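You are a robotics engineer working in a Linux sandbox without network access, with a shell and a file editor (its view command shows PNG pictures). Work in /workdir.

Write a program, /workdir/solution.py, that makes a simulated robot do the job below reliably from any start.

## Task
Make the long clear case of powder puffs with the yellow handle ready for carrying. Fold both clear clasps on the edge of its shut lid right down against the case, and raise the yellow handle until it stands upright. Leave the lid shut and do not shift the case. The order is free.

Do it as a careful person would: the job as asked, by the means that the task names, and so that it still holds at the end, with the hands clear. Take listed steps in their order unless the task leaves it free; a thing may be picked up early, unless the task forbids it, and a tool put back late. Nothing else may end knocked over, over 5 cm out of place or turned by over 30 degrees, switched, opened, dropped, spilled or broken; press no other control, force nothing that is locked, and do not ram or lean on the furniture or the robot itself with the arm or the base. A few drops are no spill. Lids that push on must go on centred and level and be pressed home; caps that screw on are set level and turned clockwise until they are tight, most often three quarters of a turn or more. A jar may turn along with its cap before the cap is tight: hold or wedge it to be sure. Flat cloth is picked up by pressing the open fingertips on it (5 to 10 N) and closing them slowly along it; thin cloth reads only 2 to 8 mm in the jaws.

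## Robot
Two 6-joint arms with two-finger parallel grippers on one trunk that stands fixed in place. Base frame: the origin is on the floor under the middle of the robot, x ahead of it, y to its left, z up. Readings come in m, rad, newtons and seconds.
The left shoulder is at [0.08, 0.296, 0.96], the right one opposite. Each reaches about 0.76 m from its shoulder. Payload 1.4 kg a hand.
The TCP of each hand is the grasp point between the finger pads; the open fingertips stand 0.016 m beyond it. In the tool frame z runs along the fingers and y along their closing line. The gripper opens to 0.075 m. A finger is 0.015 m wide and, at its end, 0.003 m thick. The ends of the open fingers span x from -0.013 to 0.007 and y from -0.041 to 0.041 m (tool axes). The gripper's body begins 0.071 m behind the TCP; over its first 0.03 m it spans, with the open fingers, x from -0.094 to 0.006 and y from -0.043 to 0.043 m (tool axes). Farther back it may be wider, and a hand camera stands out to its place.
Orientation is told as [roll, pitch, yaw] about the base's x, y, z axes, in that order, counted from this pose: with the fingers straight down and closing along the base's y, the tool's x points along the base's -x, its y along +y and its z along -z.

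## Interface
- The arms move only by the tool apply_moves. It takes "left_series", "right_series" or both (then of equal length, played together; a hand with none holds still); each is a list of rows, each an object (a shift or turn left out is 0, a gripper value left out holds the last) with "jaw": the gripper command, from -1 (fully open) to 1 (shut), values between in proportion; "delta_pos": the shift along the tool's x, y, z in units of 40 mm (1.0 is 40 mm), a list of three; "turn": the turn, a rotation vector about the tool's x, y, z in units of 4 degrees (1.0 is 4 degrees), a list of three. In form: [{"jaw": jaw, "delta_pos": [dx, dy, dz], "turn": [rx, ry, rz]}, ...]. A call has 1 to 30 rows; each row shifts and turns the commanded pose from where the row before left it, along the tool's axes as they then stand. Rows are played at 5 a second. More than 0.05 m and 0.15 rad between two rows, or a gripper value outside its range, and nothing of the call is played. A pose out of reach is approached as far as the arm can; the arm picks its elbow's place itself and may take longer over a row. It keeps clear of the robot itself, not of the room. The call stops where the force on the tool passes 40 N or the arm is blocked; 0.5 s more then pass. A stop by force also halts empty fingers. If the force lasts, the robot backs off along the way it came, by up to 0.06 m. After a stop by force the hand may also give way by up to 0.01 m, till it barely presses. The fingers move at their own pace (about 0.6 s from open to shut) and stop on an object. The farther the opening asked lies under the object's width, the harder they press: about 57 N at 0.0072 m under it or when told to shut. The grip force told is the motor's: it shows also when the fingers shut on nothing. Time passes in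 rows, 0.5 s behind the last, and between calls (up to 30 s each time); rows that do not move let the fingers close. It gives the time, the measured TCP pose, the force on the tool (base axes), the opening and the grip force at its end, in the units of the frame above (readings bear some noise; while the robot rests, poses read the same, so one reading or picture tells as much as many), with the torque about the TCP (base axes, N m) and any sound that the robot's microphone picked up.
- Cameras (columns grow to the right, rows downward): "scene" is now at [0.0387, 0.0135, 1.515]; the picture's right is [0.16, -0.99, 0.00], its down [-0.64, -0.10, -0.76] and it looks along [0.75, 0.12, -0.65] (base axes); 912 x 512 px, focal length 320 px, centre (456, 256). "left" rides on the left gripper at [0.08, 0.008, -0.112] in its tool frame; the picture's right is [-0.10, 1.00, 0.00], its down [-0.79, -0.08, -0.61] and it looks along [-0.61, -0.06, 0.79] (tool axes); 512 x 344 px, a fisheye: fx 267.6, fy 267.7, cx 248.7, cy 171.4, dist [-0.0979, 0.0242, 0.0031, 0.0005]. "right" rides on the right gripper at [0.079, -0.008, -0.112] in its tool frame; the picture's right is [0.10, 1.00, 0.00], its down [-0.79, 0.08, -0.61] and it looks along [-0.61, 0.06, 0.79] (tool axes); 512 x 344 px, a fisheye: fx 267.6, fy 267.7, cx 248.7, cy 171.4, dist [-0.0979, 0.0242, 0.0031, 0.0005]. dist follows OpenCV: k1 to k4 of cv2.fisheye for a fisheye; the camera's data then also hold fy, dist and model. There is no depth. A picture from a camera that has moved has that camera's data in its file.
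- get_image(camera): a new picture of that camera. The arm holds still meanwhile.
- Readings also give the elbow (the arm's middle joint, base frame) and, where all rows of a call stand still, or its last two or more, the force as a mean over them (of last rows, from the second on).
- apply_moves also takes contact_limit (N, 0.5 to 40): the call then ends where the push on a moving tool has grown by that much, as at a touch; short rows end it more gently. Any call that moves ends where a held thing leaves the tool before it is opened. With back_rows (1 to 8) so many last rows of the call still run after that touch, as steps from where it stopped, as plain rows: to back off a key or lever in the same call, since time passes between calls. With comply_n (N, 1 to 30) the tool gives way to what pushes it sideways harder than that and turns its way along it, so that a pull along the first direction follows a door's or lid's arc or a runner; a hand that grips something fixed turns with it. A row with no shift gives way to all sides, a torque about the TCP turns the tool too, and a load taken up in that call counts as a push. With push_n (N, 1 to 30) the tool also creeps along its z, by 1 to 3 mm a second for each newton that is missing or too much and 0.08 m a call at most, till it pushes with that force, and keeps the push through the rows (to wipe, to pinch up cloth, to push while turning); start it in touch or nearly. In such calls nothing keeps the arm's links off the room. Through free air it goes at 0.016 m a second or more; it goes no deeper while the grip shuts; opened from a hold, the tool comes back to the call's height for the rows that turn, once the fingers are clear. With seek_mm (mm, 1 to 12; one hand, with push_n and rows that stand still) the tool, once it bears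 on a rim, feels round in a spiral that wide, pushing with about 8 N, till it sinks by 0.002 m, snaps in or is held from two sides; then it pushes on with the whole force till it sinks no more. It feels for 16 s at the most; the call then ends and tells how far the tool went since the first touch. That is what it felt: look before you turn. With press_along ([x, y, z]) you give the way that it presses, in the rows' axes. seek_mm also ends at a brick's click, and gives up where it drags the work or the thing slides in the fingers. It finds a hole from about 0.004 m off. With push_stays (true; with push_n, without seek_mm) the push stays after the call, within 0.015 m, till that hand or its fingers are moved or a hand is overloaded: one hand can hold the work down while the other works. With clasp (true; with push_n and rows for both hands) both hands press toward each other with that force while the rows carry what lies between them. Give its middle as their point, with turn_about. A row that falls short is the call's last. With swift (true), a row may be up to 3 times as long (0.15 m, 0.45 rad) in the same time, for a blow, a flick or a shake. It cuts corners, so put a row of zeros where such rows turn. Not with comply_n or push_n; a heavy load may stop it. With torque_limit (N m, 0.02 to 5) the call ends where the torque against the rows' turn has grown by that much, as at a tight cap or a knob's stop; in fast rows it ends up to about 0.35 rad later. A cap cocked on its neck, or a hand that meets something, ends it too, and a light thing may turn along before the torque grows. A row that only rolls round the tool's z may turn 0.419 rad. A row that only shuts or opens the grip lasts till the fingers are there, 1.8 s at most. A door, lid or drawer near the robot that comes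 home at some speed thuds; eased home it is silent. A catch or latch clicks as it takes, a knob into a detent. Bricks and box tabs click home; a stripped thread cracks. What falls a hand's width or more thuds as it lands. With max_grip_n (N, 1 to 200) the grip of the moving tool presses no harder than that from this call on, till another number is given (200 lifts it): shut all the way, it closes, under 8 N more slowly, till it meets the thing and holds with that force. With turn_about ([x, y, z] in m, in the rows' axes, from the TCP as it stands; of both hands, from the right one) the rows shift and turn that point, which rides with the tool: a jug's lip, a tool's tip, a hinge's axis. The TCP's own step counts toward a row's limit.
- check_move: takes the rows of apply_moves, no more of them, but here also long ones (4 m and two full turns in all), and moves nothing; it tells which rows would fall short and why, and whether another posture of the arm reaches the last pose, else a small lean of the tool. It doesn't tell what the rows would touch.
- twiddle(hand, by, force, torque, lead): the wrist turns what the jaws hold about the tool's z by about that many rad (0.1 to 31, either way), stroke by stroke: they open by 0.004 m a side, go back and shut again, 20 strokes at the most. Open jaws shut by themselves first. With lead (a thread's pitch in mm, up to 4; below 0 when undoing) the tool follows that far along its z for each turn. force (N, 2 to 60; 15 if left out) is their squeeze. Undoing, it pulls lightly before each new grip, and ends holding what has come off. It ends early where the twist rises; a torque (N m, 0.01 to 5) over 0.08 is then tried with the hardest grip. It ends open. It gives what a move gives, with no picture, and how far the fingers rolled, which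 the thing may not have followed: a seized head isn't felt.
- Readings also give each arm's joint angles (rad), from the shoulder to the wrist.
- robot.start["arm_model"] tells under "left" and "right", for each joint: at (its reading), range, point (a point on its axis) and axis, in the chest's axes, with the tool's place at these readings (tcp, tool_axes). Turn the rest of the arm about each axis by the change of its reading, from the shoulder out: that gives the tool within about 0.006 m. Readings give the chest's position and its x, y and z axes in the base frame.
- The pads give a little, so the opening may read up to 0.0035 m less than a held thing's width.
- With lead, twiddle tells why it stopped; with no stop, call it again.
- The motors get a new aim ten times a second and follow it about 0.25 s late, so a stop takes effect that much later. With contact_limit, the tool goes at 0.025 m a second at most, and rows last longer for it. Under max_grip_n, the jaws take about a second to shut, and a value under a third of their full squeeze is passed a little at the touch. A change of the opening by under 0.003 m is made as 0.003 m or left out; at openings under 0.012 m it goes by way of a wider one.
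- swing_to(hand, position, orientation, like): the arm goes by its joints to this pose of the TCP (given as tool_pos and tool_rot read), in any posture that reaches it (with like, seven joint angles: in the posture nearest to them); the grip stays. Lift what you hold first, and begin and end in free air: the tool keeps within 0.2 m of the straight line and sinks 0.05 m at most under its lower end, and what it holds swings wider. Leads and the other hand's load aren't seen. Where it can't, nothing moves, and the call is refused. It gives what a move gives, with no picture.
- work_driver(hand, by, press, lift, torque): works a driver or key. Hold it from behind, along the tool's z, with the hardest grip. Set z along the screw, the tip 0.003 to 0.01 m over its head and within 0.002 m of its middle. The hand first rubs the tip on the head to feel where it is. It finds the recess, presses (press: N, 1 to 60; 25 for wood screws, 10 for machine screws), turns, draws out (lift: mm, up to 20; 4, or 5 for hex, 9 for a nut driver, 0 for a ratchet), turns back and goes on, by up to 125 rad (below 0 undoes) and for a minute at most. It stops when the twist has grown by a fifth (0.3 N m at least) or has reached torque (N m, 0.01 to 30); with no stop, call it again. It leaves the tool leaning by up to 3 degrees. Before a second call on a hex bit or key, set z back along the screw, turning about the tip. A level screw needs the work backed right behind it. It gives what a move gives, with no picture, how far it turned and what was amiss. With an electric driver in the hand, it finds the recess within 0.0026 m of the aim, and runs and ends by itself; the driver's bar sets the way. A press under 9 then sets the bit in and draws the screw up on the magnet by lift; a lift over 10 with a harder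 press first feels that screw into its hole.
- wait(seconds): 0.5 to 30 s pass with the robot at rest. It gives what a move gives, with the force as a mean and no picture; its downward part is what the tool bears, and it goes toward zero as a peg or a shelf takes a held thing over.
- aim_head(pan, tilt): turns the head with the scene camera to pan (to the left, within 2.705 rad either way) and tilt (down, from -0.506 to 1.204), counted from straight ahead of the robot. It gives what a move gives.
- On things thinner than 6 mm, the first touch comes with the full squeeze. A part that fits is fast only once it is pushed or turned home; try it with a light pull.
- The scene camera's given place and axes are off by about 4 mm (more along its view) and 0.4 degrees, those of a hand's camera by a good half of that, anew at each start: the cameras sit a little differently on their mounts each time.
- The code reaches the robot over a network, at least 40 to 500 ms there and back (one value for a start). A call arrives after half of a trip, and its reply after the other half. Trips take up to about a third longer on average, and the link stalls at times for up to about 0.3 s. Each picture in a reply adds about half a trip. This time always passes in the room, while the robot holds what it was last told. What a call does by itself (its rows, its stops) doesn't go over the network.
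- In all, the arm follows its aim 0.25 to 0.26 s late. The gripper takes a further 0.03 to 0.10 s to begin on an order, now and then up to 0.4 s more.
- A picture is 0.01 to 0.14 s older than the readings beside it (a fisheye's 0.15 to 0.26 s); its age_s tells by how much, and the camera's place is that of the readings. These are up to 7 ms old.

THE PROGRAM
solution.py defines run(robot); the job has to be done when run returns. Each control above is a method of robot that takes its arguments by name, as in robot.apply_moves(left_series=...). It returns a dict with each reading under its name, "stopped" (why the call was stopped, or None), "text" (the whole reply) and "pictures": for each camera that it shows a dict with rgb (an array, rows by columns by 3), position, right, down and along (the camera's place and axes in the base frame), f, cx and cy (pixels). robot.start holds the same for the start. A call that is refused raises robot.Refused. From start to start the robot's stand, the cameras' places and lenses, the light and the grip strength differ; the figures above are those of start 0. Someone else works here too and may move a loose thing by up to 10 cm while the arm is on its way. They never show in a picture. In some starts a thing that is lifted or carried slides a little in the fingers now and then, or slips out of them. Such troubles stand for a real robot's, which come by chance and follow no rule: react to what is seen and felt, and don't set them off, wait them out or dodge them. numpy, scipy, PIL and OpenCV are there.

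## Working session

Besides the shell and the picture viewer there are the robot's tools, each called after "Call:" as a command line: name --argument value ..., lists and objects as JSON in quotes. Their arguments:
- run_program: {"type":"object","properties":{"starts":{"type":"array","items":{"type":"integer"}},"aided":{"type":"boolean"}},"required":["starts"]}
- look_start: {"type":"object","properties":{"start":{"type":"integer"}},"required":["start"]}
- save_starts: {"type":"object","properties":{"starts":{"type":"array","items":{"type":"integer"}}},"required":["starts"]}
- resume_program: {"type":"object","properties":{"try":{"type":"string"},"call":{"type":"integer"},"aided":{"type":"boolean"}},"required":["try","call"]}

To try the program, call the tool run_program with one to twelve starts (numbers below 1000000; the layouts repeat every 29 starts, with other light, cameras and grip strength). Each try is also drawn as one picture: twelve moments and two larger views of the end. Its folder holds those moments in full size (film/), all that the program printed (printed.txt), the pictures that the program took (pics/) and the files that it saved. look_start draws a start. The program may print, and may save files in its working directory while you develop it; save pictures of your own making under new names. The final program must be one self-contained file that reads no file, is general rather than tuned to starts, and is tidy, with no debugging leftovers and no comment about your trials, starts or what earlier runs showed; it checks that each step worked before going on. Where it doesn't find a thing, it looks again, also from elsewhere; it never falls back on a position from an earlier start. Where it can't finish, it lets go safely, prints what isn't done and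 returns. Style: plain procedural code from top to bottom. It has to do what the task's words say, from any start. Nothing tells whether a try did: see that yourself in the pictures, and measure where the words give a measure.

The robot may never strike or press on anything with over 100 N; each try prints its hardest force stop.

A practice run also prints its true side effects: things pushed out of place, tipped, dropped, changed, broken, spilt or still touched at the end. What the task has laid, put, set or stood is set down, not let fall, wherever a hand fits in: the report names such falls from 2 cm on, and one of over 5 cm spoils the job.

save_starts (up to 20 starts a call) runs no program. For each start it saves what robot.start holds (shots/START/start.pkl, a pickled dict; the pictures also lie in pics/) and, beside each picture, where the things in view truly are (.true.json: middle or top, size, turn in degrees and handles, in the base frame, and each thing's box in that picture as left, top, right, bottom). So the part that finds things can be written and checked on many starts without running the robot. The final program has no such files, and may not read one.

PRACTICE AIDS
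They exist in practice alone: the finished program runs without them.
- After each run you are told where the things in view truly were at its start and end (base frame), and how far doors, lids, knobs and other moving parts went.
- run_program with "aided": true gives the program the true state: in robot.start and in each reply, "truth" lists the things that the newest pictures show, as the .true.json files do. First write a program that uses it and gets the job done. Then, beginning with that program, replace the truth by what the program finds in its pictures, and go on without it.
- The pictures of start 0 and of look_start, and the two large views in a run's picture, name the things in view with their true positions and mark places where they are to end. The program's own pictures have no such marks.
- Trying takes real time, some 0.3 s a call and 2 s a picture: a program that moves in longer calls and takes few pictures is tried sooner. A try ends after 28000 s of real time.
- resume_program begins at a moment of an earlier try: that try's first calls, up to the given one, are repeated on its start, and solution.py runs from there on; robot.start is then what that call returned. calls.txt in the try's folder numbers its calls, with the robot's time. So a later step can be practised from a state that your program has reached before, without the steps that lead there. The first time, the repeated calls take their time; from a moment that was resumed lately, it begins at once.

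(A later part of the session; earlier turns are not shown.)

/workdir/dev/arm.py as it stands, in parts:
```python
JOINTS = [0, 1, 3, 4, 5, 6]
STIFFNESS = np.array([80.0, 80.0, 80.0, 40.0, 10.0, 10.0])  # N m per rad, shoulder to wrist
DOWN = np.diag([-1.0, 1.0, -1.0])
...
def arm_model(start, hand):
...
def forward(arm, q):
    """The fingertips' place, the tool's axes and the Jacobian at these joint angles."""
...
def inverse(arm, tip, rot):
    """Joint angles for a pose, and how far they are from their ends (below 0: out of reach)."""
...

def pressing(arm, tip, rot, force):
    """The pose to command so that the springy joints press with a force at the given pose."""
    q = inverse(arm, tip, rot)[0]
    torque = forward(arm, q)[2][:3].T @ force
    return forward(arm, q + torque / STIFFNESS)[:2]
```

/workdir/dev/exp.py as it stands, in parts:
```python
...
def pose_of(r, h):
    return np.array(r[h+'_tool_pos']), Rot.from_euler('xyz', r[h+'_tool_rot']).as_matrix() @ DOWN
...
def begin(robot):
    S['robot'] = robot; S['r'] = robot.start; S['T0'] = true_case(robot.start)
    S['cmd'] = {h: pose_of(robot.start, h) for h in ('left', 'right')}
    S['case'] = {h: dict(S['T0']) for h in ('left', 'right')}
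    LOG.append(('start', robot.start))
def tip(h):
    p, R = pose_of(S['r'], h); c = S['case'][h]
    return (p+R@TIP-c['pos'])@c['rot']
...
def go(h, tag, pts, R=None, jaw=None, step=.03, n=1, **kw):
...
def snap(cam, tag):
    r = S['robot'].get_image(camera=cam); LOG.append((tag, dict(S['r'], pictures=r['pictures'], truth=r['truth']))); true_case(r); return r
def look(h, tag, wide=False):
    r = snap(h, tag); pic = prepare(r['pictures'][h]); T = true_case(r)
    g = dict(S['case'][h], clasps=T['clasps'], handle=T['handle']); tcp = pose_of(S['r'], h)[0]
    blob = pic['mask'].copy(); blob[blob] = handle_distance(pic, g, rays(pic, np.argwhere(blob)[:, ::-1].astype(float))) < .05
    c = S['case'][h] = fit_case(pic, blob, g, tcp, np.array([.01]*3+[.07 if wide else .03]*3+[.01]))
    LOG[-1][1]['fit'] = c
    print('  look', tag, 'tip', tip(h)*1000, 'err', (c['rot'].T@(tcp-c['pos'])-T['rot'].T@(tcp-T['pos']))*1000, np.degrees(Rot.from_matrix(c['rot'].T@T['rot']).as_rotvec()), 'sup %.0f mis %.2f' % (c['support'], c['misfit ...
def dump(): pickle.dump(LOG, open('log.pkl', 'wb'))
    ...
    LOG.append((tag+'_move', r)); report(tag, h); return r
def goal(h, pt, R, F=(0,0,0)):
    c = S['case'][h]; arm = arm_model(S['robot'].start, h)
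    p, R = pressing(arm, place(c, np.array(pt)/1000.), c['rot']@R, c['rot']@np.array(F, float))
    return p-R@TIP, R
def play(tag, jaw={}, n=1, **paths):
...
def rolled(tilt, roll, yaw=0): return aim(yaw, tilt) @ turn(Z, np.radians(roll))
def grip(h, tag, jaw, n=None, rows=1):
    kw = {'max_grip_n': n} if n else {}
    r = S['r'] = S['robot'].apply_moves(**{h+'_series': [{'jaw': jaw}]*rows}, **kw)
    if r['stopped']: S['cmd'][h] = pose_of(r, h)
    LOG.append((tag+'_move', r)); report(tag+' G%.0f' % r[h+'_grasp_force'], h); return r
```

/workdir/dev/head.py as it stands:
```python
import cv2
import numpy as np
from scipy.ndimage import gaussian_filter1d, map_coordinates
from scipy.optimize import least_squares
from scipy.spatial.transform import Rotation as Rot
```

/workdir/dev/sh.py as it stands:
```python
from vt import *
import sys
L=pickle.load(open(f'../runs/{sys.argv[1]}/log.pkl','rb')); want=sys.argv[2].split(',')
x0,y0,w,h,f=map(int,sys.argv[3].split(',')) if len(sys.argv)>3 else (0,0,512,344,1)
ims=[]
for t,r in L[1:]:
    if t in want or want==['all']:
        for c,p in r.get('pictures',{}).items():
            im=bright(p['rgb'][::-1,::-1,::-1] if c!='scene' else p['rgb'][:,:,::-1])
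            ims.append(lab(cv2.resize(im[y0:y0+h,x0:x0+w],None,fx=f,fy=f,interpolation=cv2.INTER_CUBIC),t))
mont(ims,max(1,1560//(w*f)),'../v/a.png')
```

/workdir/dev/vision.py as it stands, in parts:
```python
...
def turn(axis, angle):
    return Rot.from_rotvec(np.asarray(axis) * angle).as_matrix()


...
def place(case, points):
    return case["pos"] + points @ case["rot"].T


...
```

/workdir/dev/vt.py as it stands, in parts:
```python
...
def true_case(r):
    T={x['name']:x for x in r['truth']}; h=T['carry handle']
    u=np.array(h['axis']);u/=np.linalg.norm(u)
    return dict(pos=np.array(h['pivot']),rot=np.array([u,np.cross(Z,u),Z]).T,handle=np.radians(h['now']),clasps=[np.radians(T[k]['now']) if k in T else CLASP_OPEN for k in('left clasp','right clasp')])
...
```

View /workdir/runs/012_start1/pics/000_scene.png

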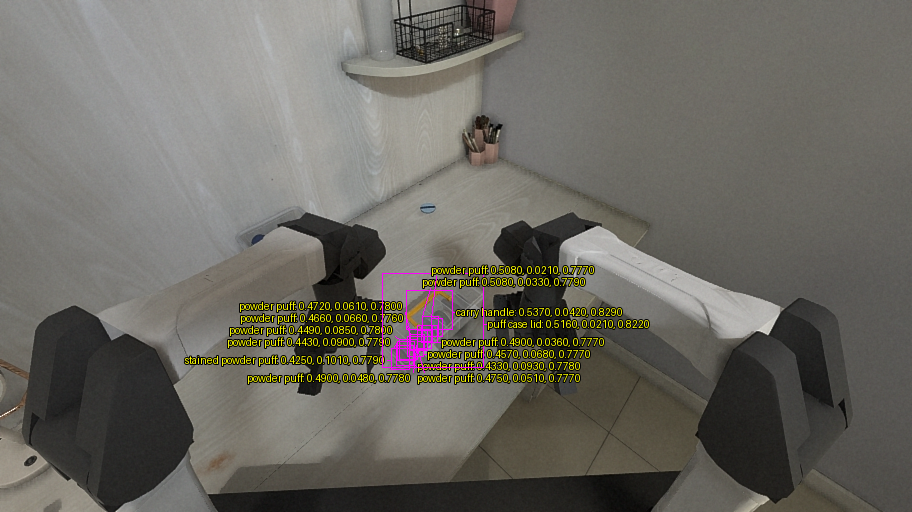

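```bash
cd /workdir; ls runs/*/; cat runs/007_start1/printed.txt runs/008_start1/printed.txt runs/009_start1/printed.txt runs/010_start1/printed.txt | cut -c1-220
```

```text
runs/003_start0/:
calls.txt
film
film.png
log.pkl
pics
printed.txt
solution.py

runs/004_start1/:
calls.txt
film
film.png
log.pkl
pics
printed.txt
solution.py

runs/005_start1/:
calls.txt
film
film.png
log.pkl
pics
printed.txt
solution.py

runs/006_start1/:
calls.txt
film
film.png
log.pkl
pics
printed.txt
solution.py

runs/007_start1/:
calls.txt
film
film.png
log.pkl
pics
printed.txt
solution.py

runs/008_start1/:
calls.txt
film
film.png
log.pkl
pics
printed.txt
solution.py

runs/009_start1/:
calls.txt
film
film.png
log.pkl
pics
printed.txt
solution.py

runs/010_start1/:
calls.txt
film
film.png
log.pkl
pics
printed.txt
solution.py

runs/011_start1/:
calls.txt
film
film.png
log.pkl
pics
printed.txt
solution.py

runs/012_start1/:
pics
r0 r t2 cmd [  30. -130.   80.] tip [  30.2 -128.7   86.8] F [0.6 3.2 1.4] gap 74.9 | case [0. 0. 0.] 0.0 H -0 [74.8 74.8]
  look r0 tip [  30.9 -134.6   82.9] err [ 1.2 -5.8 -3.9] [-0.2  2.9 -1.9] sup 76 mis 0.39 H -0 [74.8 74.8]
l0 l t5 cmd [-100.   -0.   80.] tip [-98.8   0.7  85.6] F [-1.1 -0.6  1.3] gap 74.9 | case [0. 0. 0.] 0.0 H -0 [74.8 74.8]
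  look l0 tip [-104.4    9.2   61.6] err [ -3.9   8.5 -23.4] [-1.   6.   2.7] sup 75 mis 0.51 H -0 [74.8 74.8]
l1 l t7 cmd [-20.   0.  50.] tip [-21.5   1.1  54.1] F [-7.9 -1.6 -1.4] gap 30.4 | case [0. 0. 0.] 0.0 H -0 [74.8 74.8]
  look l1 tip [-22.1   3.8  59.7] err [ -4.2  15.2 -26.1] [-1.3  6.8  2.8] sup 53 mis 0.47 H -0 [74.8 74.8]
l2 l t9 cmd [85.  0. 25.] tip [85.2  2.  29.6] F [-11.4  -3.   -1.2] gap 30.4 | case [0. 0. 0.] 0.0 H -0 [74.8 74.8]
  look l2 tip [84.7 -9.3 36.6] err [ -6.9   9.  -31.6] [-1.3  8.7  1.2] sup 36 mis 0.47 H -0 [74.8 74.8]
l3 l t11 cmd [85. -0. -3.] tip [83.  -0.2  0.8] F [-3.7 -0.8  1.2] gap 30.4 | case [0. 0. 0.] 0.0 H -0 [74.8 74.8]
h5 l t12 cmd [ 66.1  -3.1 -36.3] tip [ 84.7   0.  -10.2] F [-6.7 -1.3  4.6] gap 30.1 | case [2.1 0.7 0. ] 0.0 H -0 [74.8 74.8]
h10 l t13 cmd [ 45.5  -6.6 -66. ] tip [ 84.5  -1.1 -12. ] F [3.7 1.2 9.6] gap 30.1 | case [2.1 0.7 0. ] 0.0 H -0 [74.8 74.8]
h20 l t15 cmd [  -0.3  -14.8 -120.3] tip [ 83.2  -2.5 -17.4] F [-4.3 -1.1 20.7] gap 30.1 | case [2.1 0.7 0. ] 0.0 H -0 [74.8 74.8]
r1 r t16 cmd [ 74. -74.  15.] tip [ 72.6 -76.5  15.7] F [-3.7 -6.3  1. ] gap 0.0 | case [2.1 0.7 0. ] 0.0 H -0 [74.8 74.8]
  look r1 tip [ 70.4 -78.1  15.5] err [-0.3 -8.4 -6.4] [-0.5  3.2 -1.7] sup 60 mis 0.42 H -0 [74.8 74.8]
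r2 r t18 cmd [ 74. -74.  -5.] tip [ 73.6 -72.2   0.4] F [-1.7 -1.7  2.9] gap 0.0 | case [2.1 0.7 0. ] 0.0 H -0 [74.8 74.8]
  look r2 tip [ 75.4 -69.7   1.8] err [ 0.9 -6.3 -5.3] [ 0.1  3.2 -1.5] sup 58 mis 0.35 H -0 [74.8 74.8]
r3 r t21 cmd [ 74. -70. -42.] tip [ 74.6 -70.1 -36.9] F [-0.9 -0.9  2.2] gap 0.0 | case [2.1 0.7 0. ] 0.0 H -0 [74.8 11. ]
p3 r t22 cmd [ 72.  -57.4 -28.1] tip [ 73.3 -68.2 -35.3] F [-0.8 -5.2  0.6] gap 0.0 | case [2.1 0.7 0. ] 0.0 H -0 [74.8 10.8]
p3 l t22 cmd [   0.8  -29.  -120.8] tip [ 84.1  -6.6 -17.2] F [-6.8 -0.4 19.5] gap 30.1 | case [2.1 0.7 0. ] 0.0 H -0 [74.8 10.8]
p5 r t23 cmd [ 70.6 -51.1 -21.3] tip [ 70.8 -67.7 -34.9] F [-2.1 -6.4  2.3] gap 0.0 | case [2.1 0.7 0. ] 0.0 H -0 [74.8 10.3]
p5 l t23 cmd [   1.4  -38.5 -121. ] tip [ 84.4  -8.  -17.3] F [-4.9  1.6 19.6] gap 30.1 | case [2.1 0.7 0. ] 0.0 H -0 [74.8 10.3]
p7 r t24 cmd [ 71.  -70.6 -36.7] tip [ 71.  -70.6 -36.7] F [ 1.3  0.6 -0.6] gap 0.0 | case [2.8 1.4 0. ] 0.0 H -0 [74.8 11.1] stops so far: 1 stopped in row 2 (left hand): the arm was blocked (hand on something outside);
p7 l t24 cmd [90.7 -4.4 -6.4] tip [90.7 -4.4 -6.4] F [-2.2 -0.9  1.4] gap 30.4 | case [2.8 1.4 0. ] 0.0 H -0 [74.8 11.1] stops so far: 1 stopped in row 2 (left hand): the arm was blocked (hand on something outside); the 
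p9 r t26 cmd [ 68.5 -66.3 -33.2] tip [ 68.5 -66.3 -33.2] F [ 0.8 -7.1  1.2] gap 0.0 | case [2.8 1.4 0. ] 0.0 H -0 [74.8 10.1] left hand out of reach, approached as far as the arm can: row 3 (row 3: the arm would meet the
p9 l t26 cmd [ 87.7 -10.1 -13.9] tip [ 87.7 -10.1 -13.9] F [ 0.1  2.8 12.9] gap 30.1 | case [2.8 1.4 0. ] 0.0 H -0 [74.8 10.1] left hand out of reach, approached as far as the arm can: row 3 (row 3: the arm would meet th
p11 r t27 cmd [ 68.7 -70.8 -36.9] tip [ 68.7 -70.8 -36.9] F [-0.8 -0.3  0.9] gap 0.0 | case [3.5 2.1 0. ] 0.0 H -0 [74.8 11.1] left hand out of reach, approached as far as the arm can: row 1 (row 1: the arm would meet th
p11 l t27 cmd [92.9 -6.3 -5.8] tip [92.9 -6.3 -5.8] F [-2.1 -0.8  0.4] gap 30.4 | case [3.5 2.1 0. ] 0.0 H -0 [74.8 11.1] left hand out of reach, approached as far as the arm can: row 1 (row 1: the arm would meet the oth
p14 r t28 cmd [ 66.5 -66.4 -33.5] tip [ 66.5 -66.4 -33.5] F [-0.1  0.2  0.2] gap 0.0 | case [3.5 4.9 0. ] 0.8 H -0 [74.7 11.1] stops so far: 3 stopped in row 3 (left hand): the arm was blocked (hand on the other arm); th
p14 l t28 cmd [ 96.3 -13.7  -5. ] tip [ 96.3 -13.7  -5. ] F [-0.3  0.1  0.3] gap 30.4 | case [3.5 4.9 0. ] 0.8 H -0 [74.7 11.1] stops so far: 3 stopped in row 3 (left hand): the arm was blocked (hand on the other arm); t
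p17 r t29 cmd [ 63.3 -59.  -27.3] tip [ 63.3 -59.  -27.3] F [ 2.2 -2.9 -2.8] gap 0.0 | case [3.5 6.4 0. ] 1.2 H -0 [74.7 11. ] left hand out of reach, approached as far as the arm can: row 2 (row 2: the arm would meet th
p17 l t29 cmd [ 93.8 -17.3  -8.9] tip [ 93.8 -17.3  -8.9] F [6.6 5.2 4.1] gap 30.1 | case [3.5 6.4 0. ] 1.2 H -0 [74.7 11. ] left hand out of reach, approached as far as the arm can: row 2 (row 2: the arm would meet the 
p20 r t30 cmd [ 63.8 -63.8 -31.5] tip [ 63.8 -63.8 -31.5] F [ 0.2 -0.2 -0.1] gap 0.0 | case [3.5 6.4 0. ] 1.2 H -0 [74.7 11.1] left hand out of reach, approached as far as the arm can: row 1 (row 1: the arm would meet th
p20 l t30 cmd [ 98.  -13.9  -4.5] tip [ 98.  -13.9  -4.5] F [0.1 0.1 0.2] gap 30.4 | case [3.5 6.4 0. ] 1.2 H -0 [74.7 11.1] left hand out of reach, approached as far as the arm can: row 1 (row 1: the arm would meet the 
rel r t32 cmd [ 74. -67. -38.] tip [ 71.9 -61.8 -30.5] F [-0.8 -1.7  1.7] gap 0.0 | case [3.5 6.4 0. ] 1.2 H -0 [74.7 11.1] stops so far: 4
rel l t32 cmd [  -0.3  -14.8 -120.3] tip [ 94.8  -4.8 -17.7] F [-4.3 -2.2 13.9] gap 30.4 | case [3.5 6.4 0. ] 1.2 H -0 [74.7 11.1] stops so far: 4
back r t34 cmd [  74. -100.   30.] tip [ 72.6 -95.4  28.4] F [-0.2  2.5 -3.1] gap 0.0 | case [3.5 6.4 0. ] 1.2 H -0 [74.7 11.2] stops so far: 4
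  look back tip [  69.1 -101.6   27.8] err [ 1.8 -5.5 -5.8] [ 0.6  3.3 -1. ] sup 63 mis 0.34 H -0 [74.7 11.2]
up l t36 cmd [85. -0. 40.] tip [77.3 -3.7 22.6] F [ 2.9  1.2 -0.8] gap 30.4 | case [2.1 6.4 0. ] 1.2 H -0 [74.7 11.2] stops so far: 4
l4 l t38 cmd [-120.  -40.   60.] tip [-123.9  -41.4   54.4] F [5.8 1.4 0. ] gap 74.5 | case [2.1 6.4 0. ] 1.2 H -0 [74.7 11.2] stops so far: 4
  look l4 tip [-122.   -37.7   25.2] err [ -1.5  11.5 -28.7] [0.  6.2 3.7] sup 63 mis 0.39 H -0 [74.7 11.2]
r0 r t2 cmd [  60. -130.   80.] tip [  60.2 -128.6   87.1] F [1.3 2.  1.8] gap 74.9 | case [0. 0. 0.] 0.0 H -0 [74.8 74.8]
  look r0 tip [  61.9 -133.7   83. ] err [ 2.5 -5.  -4.1] [-0.3  3.5 -1.5] sup 76 mis 0.40 H -0 [74.8 74.8]
l0 l t5 cmd [-100.   -0.   80.] tip [-98.5   0.4  86. ] F [-3.7 -2.3  0.7] gap 74.9 | case [0. 0. 0.] 0.0 H -0 [74.8 74.8]
  look l0 tip [-104.     8.6   63. ] err [ -3.8   8.2 -22.4] [-0.9  6.   2.8] sup 75 mis 0.51 H -0 [74.8 74.8]
l1 l t7 cmd [-20.   5.  40.] tip [-22.4   7.3  42.7] F [-6.5 -1.3 -1.6] gap 18.2 | case [0. 0. 0.] 0.0 H -0 [74.8 74.8]
  look l1 tip [-22.5  10.1  48.4] err [ -5.4  14.7 -25.1] [-0.8  6.3  3.1] sup 58 mis 0.49 H -0 [74.8 74.8]
l3 l t9 cmd [20.  5.  0.] tip [16.3  5.8  1.9] F [-5.5 -2.   0.5] gap 18.2 | case [0. 0. 0.] 0.0 H -0 [74.8 74.8]
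h20 l t12 cmd [ -55.2  -11.  -104.9] tip [ 15.    5.3 -18.9] F [-4.5 -0.2 20.1] gap 18.2 | case [0. 0. 0.] 0.0 H -0 [74.8 74.8]
r1 r t13 cmd [ 74. -74.  15.] tip [ 77.4 -74.3  19.3] F [-0.5 -1.1  2.6] gap 0.0 | case [0. 0. 0.] 0.0 H -0 [74.8 74.8]
  look r1 tip [ 81.2 -76.2  19.4] err [ 3.8 -7.8 -5.3] [ 0.5  3.2 -1.6] sup 59 mis 0.39 H -0 [74.8 74.8]
r3 r t17 cmd [ 74. -70. -42.] tip [ 77.4 -69.8 -36.5] F [ 0.6 -1.9  3.1] gap 0.0 | case [0. 0. 0.] 0.0 H -0 [74.8 10.6]
p5 r t18 cmd [ 69.8 -54.4 -25.7] tip [ 72.4 -68.5 -35. ] F [-2.5 -8.3  0.6] gap 0.0 | case [0. 0. 0.] 0.0 H -0 [74.8 10.7]
p7 r t20 cmd [ 68.  -49.5 -21.1] tip [ 71.2 -67.9 -34.3] F [ 0.2 -3.9  1.5] gap 0.0 | case [0.7 0.7 0. ] 0.0 H -0 [74.8 10.3]
p9 r t21 cmd [ 66.2 -44.6 -16.4] tip [ 67.8 -67.4 -34.2] F [-0.4 -8.4 -0.9] gap 0.0 | case [0.7 0.7 0. ] 0.0 H -0 [74.8 10.3]
p11 r t22 cmd [ 64.3 -39.9 -11.7] tip [ 66.5 -66.6 -33.6] F [ -1.4 -10.2   1.1] gap 0.0 | case [0.7 0.7 0. ] 0.4 H -0 [74.8 10.2]
p13 r t24 cmd [ 62.3 -35.2  -6.9] tip [ 63.6 -58.5 -27.6] F [ -3.5 -10.5   1.9] gap 0.0 | case [3.5 6.4 0. ] 2.0 H -0 [74.8 10.7]
p15 r t25 cmd [ 60.3 -30.6  -2.1] tip [ 62.8 -58.  -27.1] F [-0.7 -8.2  0.8] gap 0.0 | case [3.5 6.4 0. ] 2.0 H -0 [74.8 10.6]
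p18 r t26 cmd [ 57.2 -23.8   5.3] tip [ 56.2 -45.6 -17.1] F [-1.1 -6.4  0.9] gap 0.0 | case [5.7 8.5 0. ] 2.8 H -0 [74.8 11.2]
p21 r t27 cmd [ 53.9 -17.2  12.8] tip [ 54.9 -44.8 -16. ] F [ -1.  -10.6  -1.7] gap 0.0 | case [5.7 8.5 0. ] 2.8 H -0 [74.7 11.2]
p25 r t29 cmd [49.3 -8.7 23. ] tip [ 51.5 -39.3 -11.2] F [-0.8 -8.3  0.4] gap 0.0 | case [ 7.1 12.7  0. ] 3.7 H -0 [74.7 11.2]
rel r t31 cmd [ 74. -67. -37.] tip [ 75.2 -62.4 -29.7] F [ 0.8  2.1 -0.9] gap 0.0 | case [ 7.1 12.7  0. ] 3.7 H -0 [74.7 11.2]
back r t32 cmd [  74. -100.   30.] tip [  72.4 -100.9   21. ] F [ 0.4  3.  -3. ] gap 0.0 | case [ 7.8 12.   0. ] 3.7 H -0 [74.7 11.2]
  look back tip [  56.6 -114.2   20. ] err [ 2.2 -5.2 -6. ] [ 0.4  3.4 -0.7] sup 59 mis 0.37 H -0 [74.7 11.2]
up l t34 cmd [20.  5. 40.] tip [17.4  5.9 27.8] F [ 0.9 -0.2 -4.5] gap 18.2 | case [ 7.8 12.   0. ] 3.7 H -0 [74.7 11.2]
l4 l t36 cmd [-120.  -40.   60.] tip [-122.6  -40.9   56.1] F [5.2 0.6 0.1] gap 74.9 | case [ 7.8 12.   0. ] 3.7 H -0 [74.7 11.2]
  look l4 tip [-133.8  -41.6   43.6] err [ -2.2  12.2 -25.7] [0.  6.7 3. ] sup 62 mis 0.44 H -0 [74.7 11.2]
r0 r t2 cmd [  60. -130.   80.] tip [  60.2 -128.6   87.1] F [1.3 2.  1.8] gap 74.9 | case [0. 0. 0.] 0.0 H -0 [74.8 74.8]
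  look r0 tip [  61.9 -133.7   83. ] err [ 2.5 -5.  -4.1] [-0.3  3.5 -1.5] sup 76 mis 0.40 H -0 [74.8 74.8]
l0 l t5 cmd [-100.   -0.   80.] tip [-98.3   0.3  85.9] F [-2.9 -1.6  0.3] gap 74.9 | case [0. 0. 0.] 0.0 H -0 [74.8 74.8]
  look l0 tip [-104.2    9.3   62.1] err [ -4.2   9.  -23.2] [-0.9  6.2  2.8] sup 74 mis 0.51 H -0 [74.8 74.8]
l1 l t7 cmd [-20.   5.  40.] tip [-22.8   6.4  43. ] F [-5.2 -0.9 -1.3] gap 74.9 | case [0. 0. 0.] 0.0 H -0 [74.8 74.8]
  look l1 tip [-22.2   8.6  49.7] err [ -4.9  15.  -25. ] [-1.3  6.5  2.8] sup 55 mis 0.45 H -0 [74.8 74.8]
r1 r t8 cmd [ 74. -74.  15.] tip [ 77.9 -71.7  21.5] F [ 0.4 -1.9  1.6] gap 0.0 | case [0. 0. 0.] 0.0 H -0 [74.8 74.8]
  look r1 tip [ 82.1 -73.9  21.6] err [ 4.4 -8.2 -5.3] [ 0.4  3.2 -1.6] sup 59 mis 0.38 H -0 [74.8 74.8]
l3 l t11 cmd [20.  5.  0.] tip [16.7  5.4  2.2] F [-8.9 -1.6  1.1] gap 18.5 | case [0. 0. 0.] 0.0 H -0 [74.8 74.8]
h20 l t14 cmd [ -77.9  -15.8 -127.3] tip [ 15.9   3.9 -22. ] F [-10.4  -1.3  25.3] gap 18.5 | case [0. 0. 0.] 0.0 H -0 [74.8 74.8]
r3 r t18 cmd [ 74. -69. -50.] tip [ 73.4 -69.2 -38. ] F [-2.2 -7.1  7. ] gap 0.0 | case [0.7 0.7 0. ] 0.0 H -0 [74.8  8.8]
p3 r t20 cmd [ 71.6 -58.1 -41. ] tip [ 72.7 -67.2 -37.4] F [ -2.9 -11.1   7.1] gap 0.0 | case [0.7 0.7 0. ] 0.4 H -0 [74.8  8.5]
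p5 r t21 cmd [ 70.  -54.3 -37.7] tip [ 72.6 -66.5 -37.7] F [  0.  -10.2   7.6] gap 0.0 | case [1.4 1.4 0. ] 0.4 H -0 [74.8  8.1]
p7 r t22 cmd [ 68.3 -50.4 -34.3] tip [ 73.3 -65.5 -37.5] F [ -0.4 -10.4   7.9] gap 0.0 | case [2.1 2.1 0. ] 0.4 H -0 [74.8  8. ]
p9 r t24 cmd [ 66.6 -46.7 -30.9] tip [ 73.5 -65.  -37.3] F [  0.1 -12.    7. ] gap 0.0 | case [1.4 2.8 0. ] 0.4 H -0 [74.8  8.1]
p11 r t25 cmd [ 64.8 -42.9 -27.4] tip [ 73.9 -63.3 -37. ] F [  0.5 -12.2   6.8] gap 0.0 | case [2.1 3.5 0. ] 0.8 H -0 [74.8  7.9]
p13 r t26 cmd [ 63.  -39.2 -23.9] tip [ 75.4 -61.4 -36.8] F [  1.3 -11.5   5. ] gap 0.0 | case [3.5 4.9 0. ] 1.2 H -0 [74.8  9.2]
p15 r t28 cmd [ 61.2 -35.6 -20.4] tip [ 76.1 -59.7 -36.5] F [  1.5 -11.4   5.1] gap 0.0 | case [4.2 7.1 0. ] 1.2 H -0 [74.8  8.7]
rel r t30 cmd [ 74. -64. -46.] tip [ 78.2 -61.5 -37.2] F [0.4 0.1 2.9] gap 0.0 | case [4.2 7.1 0. ] 1.2 H -0 [74.7 10. ]
back r t31 cmd [  74. -100.   30.] tip [  71.1 -103.3   20.9] F [ 1.8  1.6 -3.7] gap 0.0 | case [4.2 7.1 0. ] 1.2 H -0 [74.7 11.2]
  look back tip [  63.3 -110.3   20.7] err [ 2.3 -6.5 -5.1] [ 0.4  3.2 -2.1] sup 67 mis 0.33 H -0 [74.7 11.2]
up l t34 cmd [20.  5. 40.] tip [15.4  5.  32.1] F [ 1.6  1.1 -3.1] gap 18.5 | case [4.2 7.1 0. ] 1.2 H -0 [74.7 11.2]
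l4 l t36 cmd [-120.  -40.   60.] tip [-121.   -38.5   56.8] F [7.4 1.  1.1] gap 74.9 | case [4.2 7.1 0. ] 1.2 H -0 [74.7 11.2]
  look l4 tip [-127.5  -38.6   44.6] err [ -3.6  14.2 -24.8] [-0.3  7.   2.6] sup 65 mis 0.43 H -0 [74.7 11.2]
r0 r t2 cmd [  60. -130.   80.] tip [  60.2 -128.6   87.1] F [1.3 2.  1.8] gap 74.9 | case [0. 0. 0.] 0.0 H -0 [74.8 74.8]
  look r0 tip [  61.9 -133.7   83. ] err [ 2.5 -5.  -4.1] [-0.3  3.5 -1.5] sup 76 mis 0.40 H -0 [74.8 74.8]
l0 l t5 cmd [-170.  -50.   70.] tip [-170.1  -49.    68.9] F [4.1 1.  0.5] gap 74.9 | case [0. 0. 0.] 0.0 H -0 [74.8 74.8]
  look l0 tip [-178.8  -36.    46. ] err [ -6.8  12.8 -22.3] [-0.3  6.6  2.6] sup 76 mis 2.09 H -0 [74.8 74.8]
camera side [-1.  0. -0.]
r1 r t9 cmd [  74. -100.   40.] tip [ 73.2 -99.3  44.3] F [0.4 0.4 2.8] gap 74.9 | case [0. 0. 0.] 0.0 H -0 [74.8 74.8]
  look r1 tip [ 74.2 -97.   47.3] err [ 1.6 -3.5 -2.3] [ 0.4  3.4 -1.2] sup 39 mis 0.42 H -0 [74.8 74.8]
r2 r t11 cmd [ 74. -70.   5.] tip [ 72.4 -73.3   4.3] F [-2.1 -3.   1.6] gap 0.0 | case [0. 0. 0.] 0.0 H -0 [74.8 74.8]
  look r2 tip [ 78.5 -71.6   2.3] err [ 6.  -1.4 -4.3] [0.9 3.8 0.1] sup 32 mis 0.43 H -0 [74.8 74.8]
r3 r t14 cmd [ 74. -65. -40.] tip [ 77.1 -64.  -32.2] F [-1.6 -2.   3.6] gap 0.0 | case [ 0.7 -0.7  0. ] -0.4 H -0 [74.8 15.1]
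r4 r t16 cmd [ 74. -80.  -0.] tip [ 72.  -82.4  -6.9] F [ 0.9  1.8 -2.5] gap 0.0 | case [ 0.7 -0.7  0. ] -0.4 H -0 [74.8 15.1]
r5 r t17 cmd [ 74. -66.   0.] tip [ 75.  -67.4   4.8] F [-3.3 -4.8  2.1] gap 74.5 | case [ 0.7 -0.7  0. ] -0.4 H -0 [74.8 15.1]
  look r5 tip [ 75.3 -65.7   6.4] err [ 6.4 -1.1 -2.5] [ 1.5  3.4 -0.5] sup 36 mis 0.42 H -0 [74.8 15.1]
r6 r t19 cmd [ 74. -42. -22.] tip [ 73.4 -47.  -20.5] F [-2.1 -5.   2.2] gap 74.5 | case [ 0.7 -0.7  0. ] -0.4 H -0 [74.8 15.1]
  look r6 tip [ 75.  -46.3 -23.2] err [ 6.8  0.4 -4.6] [1.4 3.6 0.4] sup 35 mis 0.41 H -0 [74.8 15.1]
g10 G13 r t23 cmd [ 77.  -42.7 -21.1] tip [ 77.  -42.7 -21.1] F [1.8 1.8 1.2] gap 22.0 | case [ 0.  12.7  0. ] 1.2 H -0 [74.8 42.3] stopped in row 3 (right hand): the held thing left the tool; the commanded pose is now t
g20 G32 r t25 cmd [ 77.  -42.7 -21.1] tip [ 76.9 -43.8 -22.2] F [ 1.1 -0.9 -0.7] gap 1.4 | case [ 1.4 19.8  3. ] 1.2 H -0 [74.8 38.5]
g30 G32 r t26 cmd [ 77.  -42.7 -21.1] tip [ 77.5 -43.9 -22.3] F [ 1.1  0.4 -0.1] gap 1.4 | case [ 2.1 20.5  3. ] 1.2 H -0 [74.8 38.2]
g45 G56 r t28 cmd [ 77.  -42.7 -21.1] tip [ 77.9 -44.  -22.3] F [-0.3  0.4  0.1] gap 1.0 | case [ 2.1 20.5  3. ] 1.2 H -0 [74.8 38.1]
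g200 G56 r t29 cmd [ 77.  -42.7 -21.1] tip [ 77.9 -44.  -22.3] F [ 0.6  0.4 -0.4] gap 1.0 | case [ 2.1 20.5  3. ] 1.2 H -0 [74.8 38.1]
open G0 r t31 cmd [ 77.  -42.7 -21.1] tip [ 77.7 -43.9 -22.3] F [ 0.4  0.1 -0.3] gap 74.9 | case [ 2.1 19.1  0. ] 1.2 H -0 [74.7 41.5]
back r t33 cmd [  74. -100.   40.] tip [ 75.1 -96.2  37.9] F [ 1.8  5.2 -2.8] gap 74.9 | case [ 2.1 19.1  0. ] 1.2 H -0 [74.7 41.5]
  look back tip [  64.  -117.7   39.3] err [ 4.2 -1.1 -4.2] [ 0.9  3.6 -0.4] sup 42 mis 0.41 H -0 [74.7 41.5]
```

```bash
cd /workdir/dev; python3 - <<'E'
import re
s=open('arm.py').read()
s=s.replace("[80.0, 80.0, 80.0, 40.0, 10.0, 10.0]","[80.0, 80.0, 80.0, 10.0, 10.0, 10.0]")
s=s[:s.index('def pressing')]+'''def pressing(arm, tip, rot, force, point=None):
    """The pose to command so that the springy joints press with a force at the given pose."""
    q = inverse(arm, tip, rot)[0]
    lever = np.zeros(3) if point is None else point - tip
    torque = forward(arm, q)[2].T @ np.r_[force, np.cross(lever, force)]
    return forward(arm, q + torque / STIFFNESS)[:2]


'''
open('arm.py','w').write(s)
E
cat > kin2.py <<'E'
from vt import *
exec(open('arm.py').read())
def aim(yaw, tilt, lean=0): return turn(Z, np.radians(yaw)+np.pi/2) @ turn(Y, -np.radians(tilt)) @ turn(X, np.radians(lean)) @ DOWN
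def load(n):
    s=pickle.load(open(f'../shots/{n}/start.pkl','rb')); import json
    T=true_case({'truth':json.load(open(f'../shots/{n}/pics/000_scene.true.json'))['things']}); return s,T
if __name__=='__main__':
  for n in (0,1,2,22,5):
    s,T=load(n); print('start',n,T['pos'])
    if n==0: print(arm_model(s,'right')['range'])
    for h in ('right','left'):
      arm=arm_model(s,h)
      for u in (-74,74):
        for roll in (90,-90):
          out=[]
          for side in (0,20,-20,35,-35):
            o=''
            for tilt in (20,24,28,32):
              R=T['rot']@aim(0,tilt)@turn(Z,np.radians(roll))@turn(Y,np.radians(side)*np.sign(roll))
              m=min(inverse(arm,place(T,np.array([u,-35,z])/1000),R)[1] for z in(-20,40))
              o+=' %3d'%np.degrees(m) if m>0 else '   -'
            out.append(o)
          print(h[0],u,roll,' |'.join(out))
E
python3 kin2.py
```

```text
start 0 [0.552 0.127 0.829]
[[-2.5831  3.0194]
 [-1.5359  2.0595]
 [ 0.0349  3.0543]
 [-1.5359  1.5359]
 [ 0.0349  3.1067]
 [-2.0595  2.0595]]
r -74 90    -  27  30  29 |   -   -  30  35 |   -  22  23  23 |   -   -   -   - |   -   -  16  16
r -74 -90    -   -  35  35 |   -  28  29  29 |   -   -   -   - |   -  14  23  23 |   -   -   -   -
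r 74 90    -   -   -  37 |   -   -   -   - |   -  17  38  37 |   -   -   -   - |   -  29  34  34
r 74 -90    -  17  21  21 |   -   -  13  13 |   -   3  26  26 |   -   -   -   - |   -   -   -   -
l -74 90   25  27  29  31 |   -   -   -   - |  57  60  63  64 |   -   -   -   - |  51  49  48  46
l -74 -90    -   -   -   - |   -   -   -   - |   -   -   -   - |   -   -   -   - |   -   -   -   -
l 74 90    -   -   -   - |   -   -   -   - |  20  30  34  39 |   -   -   -   - |  63  66  69  69
l 74 -90    -   -   -   - |   -   -   -   - |   -   -   -   - |   -   -   -   - |   -   -   -   -
start 1 [0.516 0.021 0.829]
r -74 90   36  36  36  36 |  37  44  44  44 |  28  28  28  28 |  26  34  41  44 |  21  21  21  21
r -74 -90   31  31  31  31 |  23  23  23  23 |  38  38  38  38 |  15  15  15  15 |  35  42  45  45
r 74 90   32  41  49  51 |   -  14  26  35 |  46  45  45  45 |   -   -   -   - |  42  41  41  41
r 74 -90   13  13  14  14 |   4   4   4   4 |  20  20  20  20 |   -   -   -   - |  24  24  24  24
l -74 90   10  11  11  12 |   -   -   -   - |  50  51  52  53 |   -   -   -   - |  59  58  58  57
l -74 -90    -   -   -   - |   -   -   -   - |   -   -   -   - |   -   -   -   - |   -   -   -   -
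l 74 90    -   -   -   - |   -   -   -   - |   -   -   -   - |   -   -   -   - |  52  54  55  56
l 74 -90    -   -   -   - |   -   -   -   - |   -   -   -   - |   -   -   -   - |   -   -   -   -
start 2 [0.552 0.057 0.829]
r -74 90   33  35  35  35 |  23  34  42  42 |  28  28  28  28 |   -   -  29  38 |  22  22  22  22
r -74 -90   30  30  30  30 |  23  23  23  23 |  30  37  37  37 |  16  16  16  16 |   -   -  39  43
r 74 90    -  26  38  48 |   -   -   -   - |  34  44  43  43 |   -   -   -   - |  40  40  40  40
r 74 -90   15  15  15  15 |   -   6   6   6 |  21  21  21  21 |   -   -   -   - |   -  24  25  25
l -74 90   11  13  15  16 |   -   -   -   - |  51  53  55  57 |   -   -   -   - |  61  59  58  57
l -74 -90    -   -   -   - |   -   -   -   - |   -   -   -   - |   -   -   -   - |   -   -   -   -
l 74 90    -   -   -   - |   -   -   -   - |   -   -   -   - |   -   -   -   - |  49  52  54  56
l 74 -90    -   -   -   - |   -   -   -   - |   -   -   -   - |   -   -   -   - |   -   -   -   -
start 22 [0.481 0.057 0.829]
r -74 90   30  30  30  30 |  37  37  37  37 |  22  22  22  22 |  36  43  44  44 |  14  14  13  14
r -74 -90   37  37  37  36 |  29  29  29  29 |  36  44  45  44 |  22  22  22  22 |  24  32  39  44
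r 74 90   38  46  47  46 |  20  29  37  45 |  40  40  40  40 |   -   -  13  23 |  35  35  35  35
r 74 -90   19  19  19  19 |  10  10  10  10 |  26  26  26  26 |   0   0   -   - |  31  31  31  31
l -74 90   22  23  23  24 |   -   -   -   - |  55  56  57  57 |   -   -   -   - |  46  45  44  44
l -74 -90    -   -   -   - |   -   -   -   - |   -   -   -   - |   -   -   -   - |   -   -   -   -
l 74 90    -   -   -   - |   -   -   -   - |  28  30  32  34 |   -   -   -   - |  64  66  65  62
l 74 -90    -   -   -   - |   -   -   -   - |   -   -   -   - |   -   -   -   - |   -   -   -   -
start 5 [ 0.38  -0.4    0.829]
r -74 90   29  25  21  17 |  38  35  32  29 |  26  22  17  13 |  41  45  44  41 |  16  16  15  15
r -74 -90   26  22  18  14 |  16  16  16  15 |  31  28  24  21 |   0   -   -   - |  39  37  34  31
r 74 90   49  46  43  40 |  32  36  39  42 |  35  31  28  24 |  15  18  20  22 |  27  24  20  16
r 74 -90    0   -   -   - |   -   -   -   - |  12  12  12  12 |   -   -   -   - |  20  20  19  17
l -74 90    -   -   -   - |   -   -   -   - |   -   -   -   - |   -   -   -   - |   -   -   -   -
l -74 -90    -   -   -   - |   -   -   -   - |   -   -   -   - |   -   -   -   - |   -   -   -   -
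l 74 90    -   -   -   - |   -   -   -   - |   -   -   -   - |   -   -   -   - |   -   -   -   -
l 74 -90    -   -   -   - |   -   -   -   - |   -   -   -   - |   -   -   -   - |   -   -   -   -
```

```bash
cd /workdir/dev; python3 - <<'E'
s=open('exp.py').read()
s=s.replace('''def goal(h, pt, R, F=(0,0,0)):''','''def goal(h, pt, R, F=(0,0,0), at=None):''').replace('''c['rot']@np.array(F, float))''','''c['rot']@np.array(F, float), None if at is None else place(c, np.array(at)/1000.))''')
s+='''def jaw_of(mm): return 1-2*mm/75
def fingers(h):
    p, R = pose_of(S['r'], h); c = S['case'][h]; g = S['r'][h+'_finger_gap']; Rc = c['rot'].T@R
    print('      low', (tip(h)-Rc[:,1]*g/2)*1000, 'up', (tip(h)+Rc[:,1]*g/2)*1000, 'y', Rc[:,1]*100, 'z', Rc[:,2]*100)
'''
open('exp.py','w').write(s)
E
cat > e8.py <<'E'
def run(robot):
    begin(robot)
    go('right', 'r0', [60,-130,80], aim(0,40)); look('right', 'r0', True)
    go('left', 'l0', [-200,-70,40], aim(-90,50)); snap('left', 'l0')
    R = rolled(27, 90); g = 66; y = R[:,1]*g/2
    for u in (74,):
        go('right', 'r1', np.array([u,-75,30])+y, R, jaw=jaw_of(g)); look('right', 'r1')
        go('right', 'r2', np.array([u,-68,-3])+y); look('right', 'r2'); fingers('right')
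        go('right', 'r3', [np.array([u,-67,-22])+y, np.array([u,-63,-38])+y], step=.005); look('right', 'r3'); snap('left', 'r3L'); fingers('right')
        P = np.array([u,-63,-36])+y
        for N in (5, 15, 25):
            play(f'N{N}', n=4, right=[goal('right', P, R, (0,0,-N), P+y)]); fingers('right')
        look('right', 'N'); snap('left', 'NL')
        for n in (10, 20, 30, 40, 200):
            grip('right', f'g{n}', jaw_of(44), n, 3); fingers('right'); r = snap('right', f'g{n}')
            if true_case(r)['clasps'][u>0] < .03: break
        snap('left', 'gL')
        grip('right', 'open', jaw_of(g))
        play('up', n=10, right=[goal('right', P+[0,-3,3], R)])
        go('right', 'back', np.array([u,-80,30])+y); look('right', 'back'); snap('left', 'endL')
    dump()
E
cat head.py vision.py arm.py exp.py e8.py > ../solution.py
```

```text
(no output)
```

Call:
run_program --starts '[1]' --aided true

```text
start 1: the program ran to its end; ended at 33 s after 32 calls; force stops 1, the hardest at 40 N; side effects: none; picture: runs/013_start1/film.png
truly, at the start (base frame, m): left clasp middle [0.42, 0.029, 0.817], turned to 74.8 degrees (shut 0.0, open 100.0); right clasp middle [0.524, -0.075, 0.817], turned to 74.8 degrees (shut 0.0, open 100.0); carry handle middle [0.537, 0.042, 0.829], turned to -0.0 degrees (shut 0.0, open 90.0); stained powder puff middle [0.425, 0.101, 0.779]; powder puff middle [0.433, 0.093, 0.778]; powder puff middle [0.443, 0.09, 0.779]; powder puff middle [0.449, 0.085, 0.78]; powder puff middle [0.457, 0.068, 0.777]; powder puff middle [0.466, 0.066, 0.776]; powder puff middle [0.472, 0.061, 0.78]; powder puff middle [0.475, 0.051, 0.777]; powder puff middle [0.49, 0.048, 0.778]; puff case lid middle [0.516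, 0.021, 0.822], turned to -0.0 degrees (shut 0.0, open 184.0); powder puff middle [0.49, 0.036, 0.777]; powder puff middle [0.508, 0.033, 0.779]; powder puff middle [0.508, 0.021, 0.777]
truly, at the end (base frame, m): left clasp middle [0.422, 0.035, 0.817], turned to 74.6 degrees (shut 0.0, open 100.0); right clasp middle [0.533, -0.063, 0.808], turned to 11.2 degrees (shut 0.0, open 100.0); carry handle middle [0.539, 0.051, 0.829], turned to -0.0 degrees (shut 0.0, open 90.0); powder puff middle [0.579, -0.053, 0.777]; powder puff middle [0.567, -0.028, 0.775]; stained powder puff middle [0.55, -0.013, 0.777]; powder puff middle [0.538, -0.006, 0.776]; stained powder puff middle [0.428, 0.107, 0.779]; powder puff middle [0.565, -0.012, 0.782]; powder puff middle [0.533, 0.001, 0.777]; powder puff middle [0.428, 0.093, 0.778]; puff case lid middle [0.519, 0.03, 0.822], turned to -0.0 degrees (shut 0.0, open 184.0); powder puff middle [0.53, 0.011, 0.778]; powder puff middle [0.437, 0.091, 0.778]; powder puff middle [0.525, 0.02, 0.775]; powder puff middle [0.504, 0.023, 0.777]
truly, parts that move: left clasp turns from 0 (shut) to 100 (open) degrees: 74.8 at the start, 74.6 to 74.8 on the way, 74.6 at the end; right clasp turns from 0 (shut) to 100 (open) degrees: 74.8 at the start, 9.2 to 74.8 on the way, 11.2 at the end; carry handle turns from 0 (shut) to 90 (open) degrees: -0 at the start, -0 to -0 on the way, -0 at the end; puff case lid turns from 0 (shut) to 184 (open) degrees: -0 at the start, -0 to -0 on the way, -0 at the end
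74.8  9.5]
      low [ 72.4 -67.1 -36. ] up [72.7 -7.8 -7.5] y [ 0.3 90.2 43.2] z [  0.5  43.2 -90.2]
N25 r t18 cmd [  34.  -170.7 -133.7] tip [ 71.3 -41.2 -27.3] F [ 1.1  2.4 25.3] gap 65.8 | case [-0.7 -9.2  5. ] 0.0 H -0 [74.8  9.2]
      low [ 71.1 -71.1 -41. ] up [ 71.6 -11.2 -13.7] y [ 0.9 90.9 41.6] z [  0.   41.6 -91. ]
  look N tip [ 77.7 -26.3 -20.7] err [ 4.6  7.9 11.7] [-5.8 -1.  -8.1] sup 25 mis 0.43 H -0 [74.8  9.2]
g10 G0 r t20 cmd [ 81.5 -13.9 -15. ] tip [ 81.5 -13.9 -15. ] F [0.4 0.1 2.1] gap 60.5 | case [-4.2  8.5  0. ] 1.6 H -0 [74.7 11.2] stops so far: 1, the hardest at 40 N stopped in row 1 (right hand): the force on the tool passed its limit at 40 N (the readings are from after the stop); the commanded pose is now the measured one
      low [ 81.4 -41.2 -28. ] up [81.5 13.4 -1.9] y [ 0.2 90.3 43.1] z [  4.6  43.  -90.2]
g20 G0 r t23 cmd [ 81.5 -13.9 -15. ] tip [ 82.2 -11.4 -11.1] F [1.7 1.  0.8] gap 43.4 | case [-4.2  9.9  0. ] 2.0 H -0 [74.6 11.2] stops so far: 1, the hardest at 40 N
      low [ 82.2 -31.  -20.5] up [82.2  8.1 -1.7] y [-0.1 90.1 43.3] z [  5.   43.3 -90. ]
g30 G0 r t24 cmd [ 81.5 -13.9 -15. ] tip [ 82.3 -11.5 -11.1] F [1.8 1.7 1.9] gap 43.4 | case [-4.2  9.9  0. ] 2.0 H -0 [74.6 11.2] stops so far: 1, the hardest at 40 N
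      low [ 82.3 -31.1 -20.5] up [82.2  8.  -1.7] y [-0.1 90.1 43.3] z [  5.   43.3 -90. ]
g40 G1 r t26 cmd [ 81.5 -13.9 -15. ] tip [ 82.3 -11.5 -11.1] F [0.9 1.6 2. ] gap 43.4 | case [-4.2  9.9  0. ] 2.0 H -0 [74.6 11.2] stops so far: 1, the hardest at 40 N
      low [ 82.3 -31.1 -20.5] up [82.2  8.  -1.7] y [-0.2 90.1 43.3] z [  5.   43.3 -90. ]
g200 G1 r t27 cmd [ 81.5 -13.9 -15. ] tip [ 82.3 -11.5 -11.1] F [1.1 1.3 1.6] gap 43.4 | case [-4.2  9.9  0. ] 2.0 H -0 [74.6 11.2] stops so far: 1, the hardest at 40 N
      low [ 82.3 -31.1 -20.5] up [82.2  8.  -1.7] y [-0.2 90.1 43.3] z [  5.   43.3 -90. ]
open G0 r t29 cmd [ 81.5 -13.9 -15. ] tip [ 82.4 -17.2 -15.5] F [1.1 0.3 2. ] gap 66.5 | case [-4.2  9.9  0. ] 2.0 H -0 [74.6 11.2] stops so far: 1, the hardest at 40 N
up r t31 cmd [ 74.  -36.6 -18. ] tip [ 78.3 -31.4 -15.5] F [1.8 5.  0.5] gap 66.5 | case [-4.2  8.5  0. ] 1.6 H -0 [74.6 11.2] stops so far: 1, the hardest at 40 N
back r t33 cmd [ 74.  -50.6  45. ] tip [ 70.5 -60.5  31.3] F [ 1.3  2.7 -2. ] gap 66.5 | case [-4.2  8.5  0. ] 1.6 H -0 [74.6 11.2] stops so far: 1, the hardest at 40 N
  look back tip [ 72.6 -94.4  20.5] err [ 0.9 -1.8 -1.5] [ 0.5  2.2 -2.6] sup 44 mis 0.48 H -0 [74.6 11.2]
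```

```bash
cd /workdir/dev; head -24 ../runs/013_start1/printed.txt | cut -c1-200; python3 sh.py 013_start1 r2,r3,r3L,N,NL,g10
```

```text
r0 r t2 cmd [  60. -130.   80.] tip [  60.2 -128.6   87.1] F [1.3 2.  1.8] gap 74.9 | case [0. 0. 0.] 0.0 H -0 [74.8 74.8]
  look r0 tip [  61.9 -133.7   83. ] err [ 2.5 -5.  -4.1] [-0.3  3.5 -1.5] sup 76 mis 0.40 H -0 [74.8 74.8]
l0 l t5 cmd [-200.  -70.   40.] tip [-198.6  -70.    42.8] F [2.2 0.2 1.7] gap 74.9 | case [0. 0. 0.] 0.0 H -0 [74.8 74.8]
r1 r t9 cmd [ 74.  -45.6  45. ] tip [ 72.4 -46.7  46.9] F [-4.7 -9.5 -2.1] gap 66.1 | case [0. 0. 0.] 0.0 H -0 [74.8 74.8]
  look r1 tip [ 70.9 -44.4  50.6] err [ 0.5 -3.7 -1.7] [ 1.2  1.8 -2.4] sup 45 mis 0.50 H -0 [74.8 74.8]
r2 r t10 cmd [ 74.  -38.6  12. ] tip [ 74.  -36.2  18.5] F [ 0.3 -0.1  1.6] gap 66.1 | case [0. 0. 0.] 0.0 H -0 [74.8 74.8]
  look r2 tip [ 75.2 -36.2  18.6] err [ 1.1 -3.1 -1.5] [ 0.9  1.8 -2.5] sup 44 mis 0.48 H -0 [74.8 74.8]
      low [ 75.4 -65.3   2.8] up [75.1 -7.2 34.4] y [-0.6 87.9 47.8] z [  3.9  47.8 -87.8]
r3 r t13 cmd [ 74.  -33.6 -23. ] tip [ 76.  -32.4 -14. ] F [-1.7 -3.3  1.9] gap 66.1 | case [0. 0. 0.] 0.0 H -0 [74.8 11.2]
  look r3 tip [ 77.6 -28.5 -14.3] err [ 1.   2.1 -1.1] [-3.5  0.4 -6.5] sup 25 mis 0.45 H -0 [74.8 11.2]
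      low [ 76.  -58.6 -27.8] up [79.3  1.6 -0.8] y [ 5.  91.1 40.9] z [  9.1  40.3 -91.1]
N5 r t15 cmd [ 67.9 -57.8 -49.5] tip [ 76.3 -35.4 -18.2] F [-2.6 -5.7  6. ] gap 65.8 | case [-0.7 -9.2  5. ] 0.0 H -0 [74.8 10.4]
      low [ 76.  -64.9 -32.8] up [76.6 -5.9 -3.7] y [ 0.9 89.7 44.3] z [  1.   44.3 -89.7]
N15 r t17 cmd [  52.4 -111.7  -98. ] tip [ 72.6 -37.4 -21.8] F [-1.6 -2.8 15.3] gap 65.8 | case [-0.7 -9.2  5. ] 0.0 H -0 [74.8  9.5]
      low [ 72.4 -67.1 -36. ] up [72.7 -7.8 -7.5] y [ 0.3 90.2 43.2] z [  0.5  43.2 -90.2]
N25 r t18 cmd [  34.  -170.7 -133.7] tip [ 71.3 -41.2 -27.3] F [ 1.1  2.4 25.3] gap 65.8 | case [-0.7 -9.2  5. ] 0.0 H -0 [74.8  9.2]
      low [ 71.1 -71.1 -41. ] up [ 71.6 -11.2 -13.7] y [ 0.9 90.9 41.6] z [  0.   41.6 -91. ]
  look N tip [ 77.7 -26.3 -20.7] err [ 4.6  7.9 11.7] [-5.8 -1.  -8.1] sup 25 mis 0.43 H -0 [74.8  9.2]
g10 G0 r t20 cmd [ 81.5 -13.9 -15. ] tip [ 81.5 -13.9 -15. ] F [0.4 0.1 2.1] gap 60.5 | case [-4.2  8.5  0. ] 1.6 H -0 [74.7 11.2] stops so far: 1, the hardest at 40 N stopped in row 1 (right hand): t
      low [ 81.4 -41.2 -28. ] up [81.5 13.4 -1.9] y [ 0.2 90.3 43.1] z [  4.6  43.  -90.2]
g20 G0 r t23 cmd [ 81.5 -13.9 -15. ] tip [ 82.2 -11.4 -11.1] F [1.7 1.  0.8] gap 43.4 | case [-4.2  9.9  0. ] 2.0 H -0 [74.6 11.2] stops so far: 1, the hardest at 40 N
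      low [ 82.2 -31.  -20.5] up [82.2  8.1 -1.7] y [-0.1 90.1 43.3] z [  5.   43.3 -90. ]
g30 G0 r t24 cmd [ 81.5 -13.9 -15. ] tip [ 82.3 -11.5 -11.1] F [1.8 1.7 1.9] gap 43.4 | case [-4.2  9.9  0. ] 2.0 H -0 [74.6 11.2] stops so far: 1, the hardest at 40 N
      low [ 82.3 -31.1 -20.5] up [82.2  8.  -1.7] y [-0.1 90.1 43.3] z [  5.   43.3 -90. ]
```

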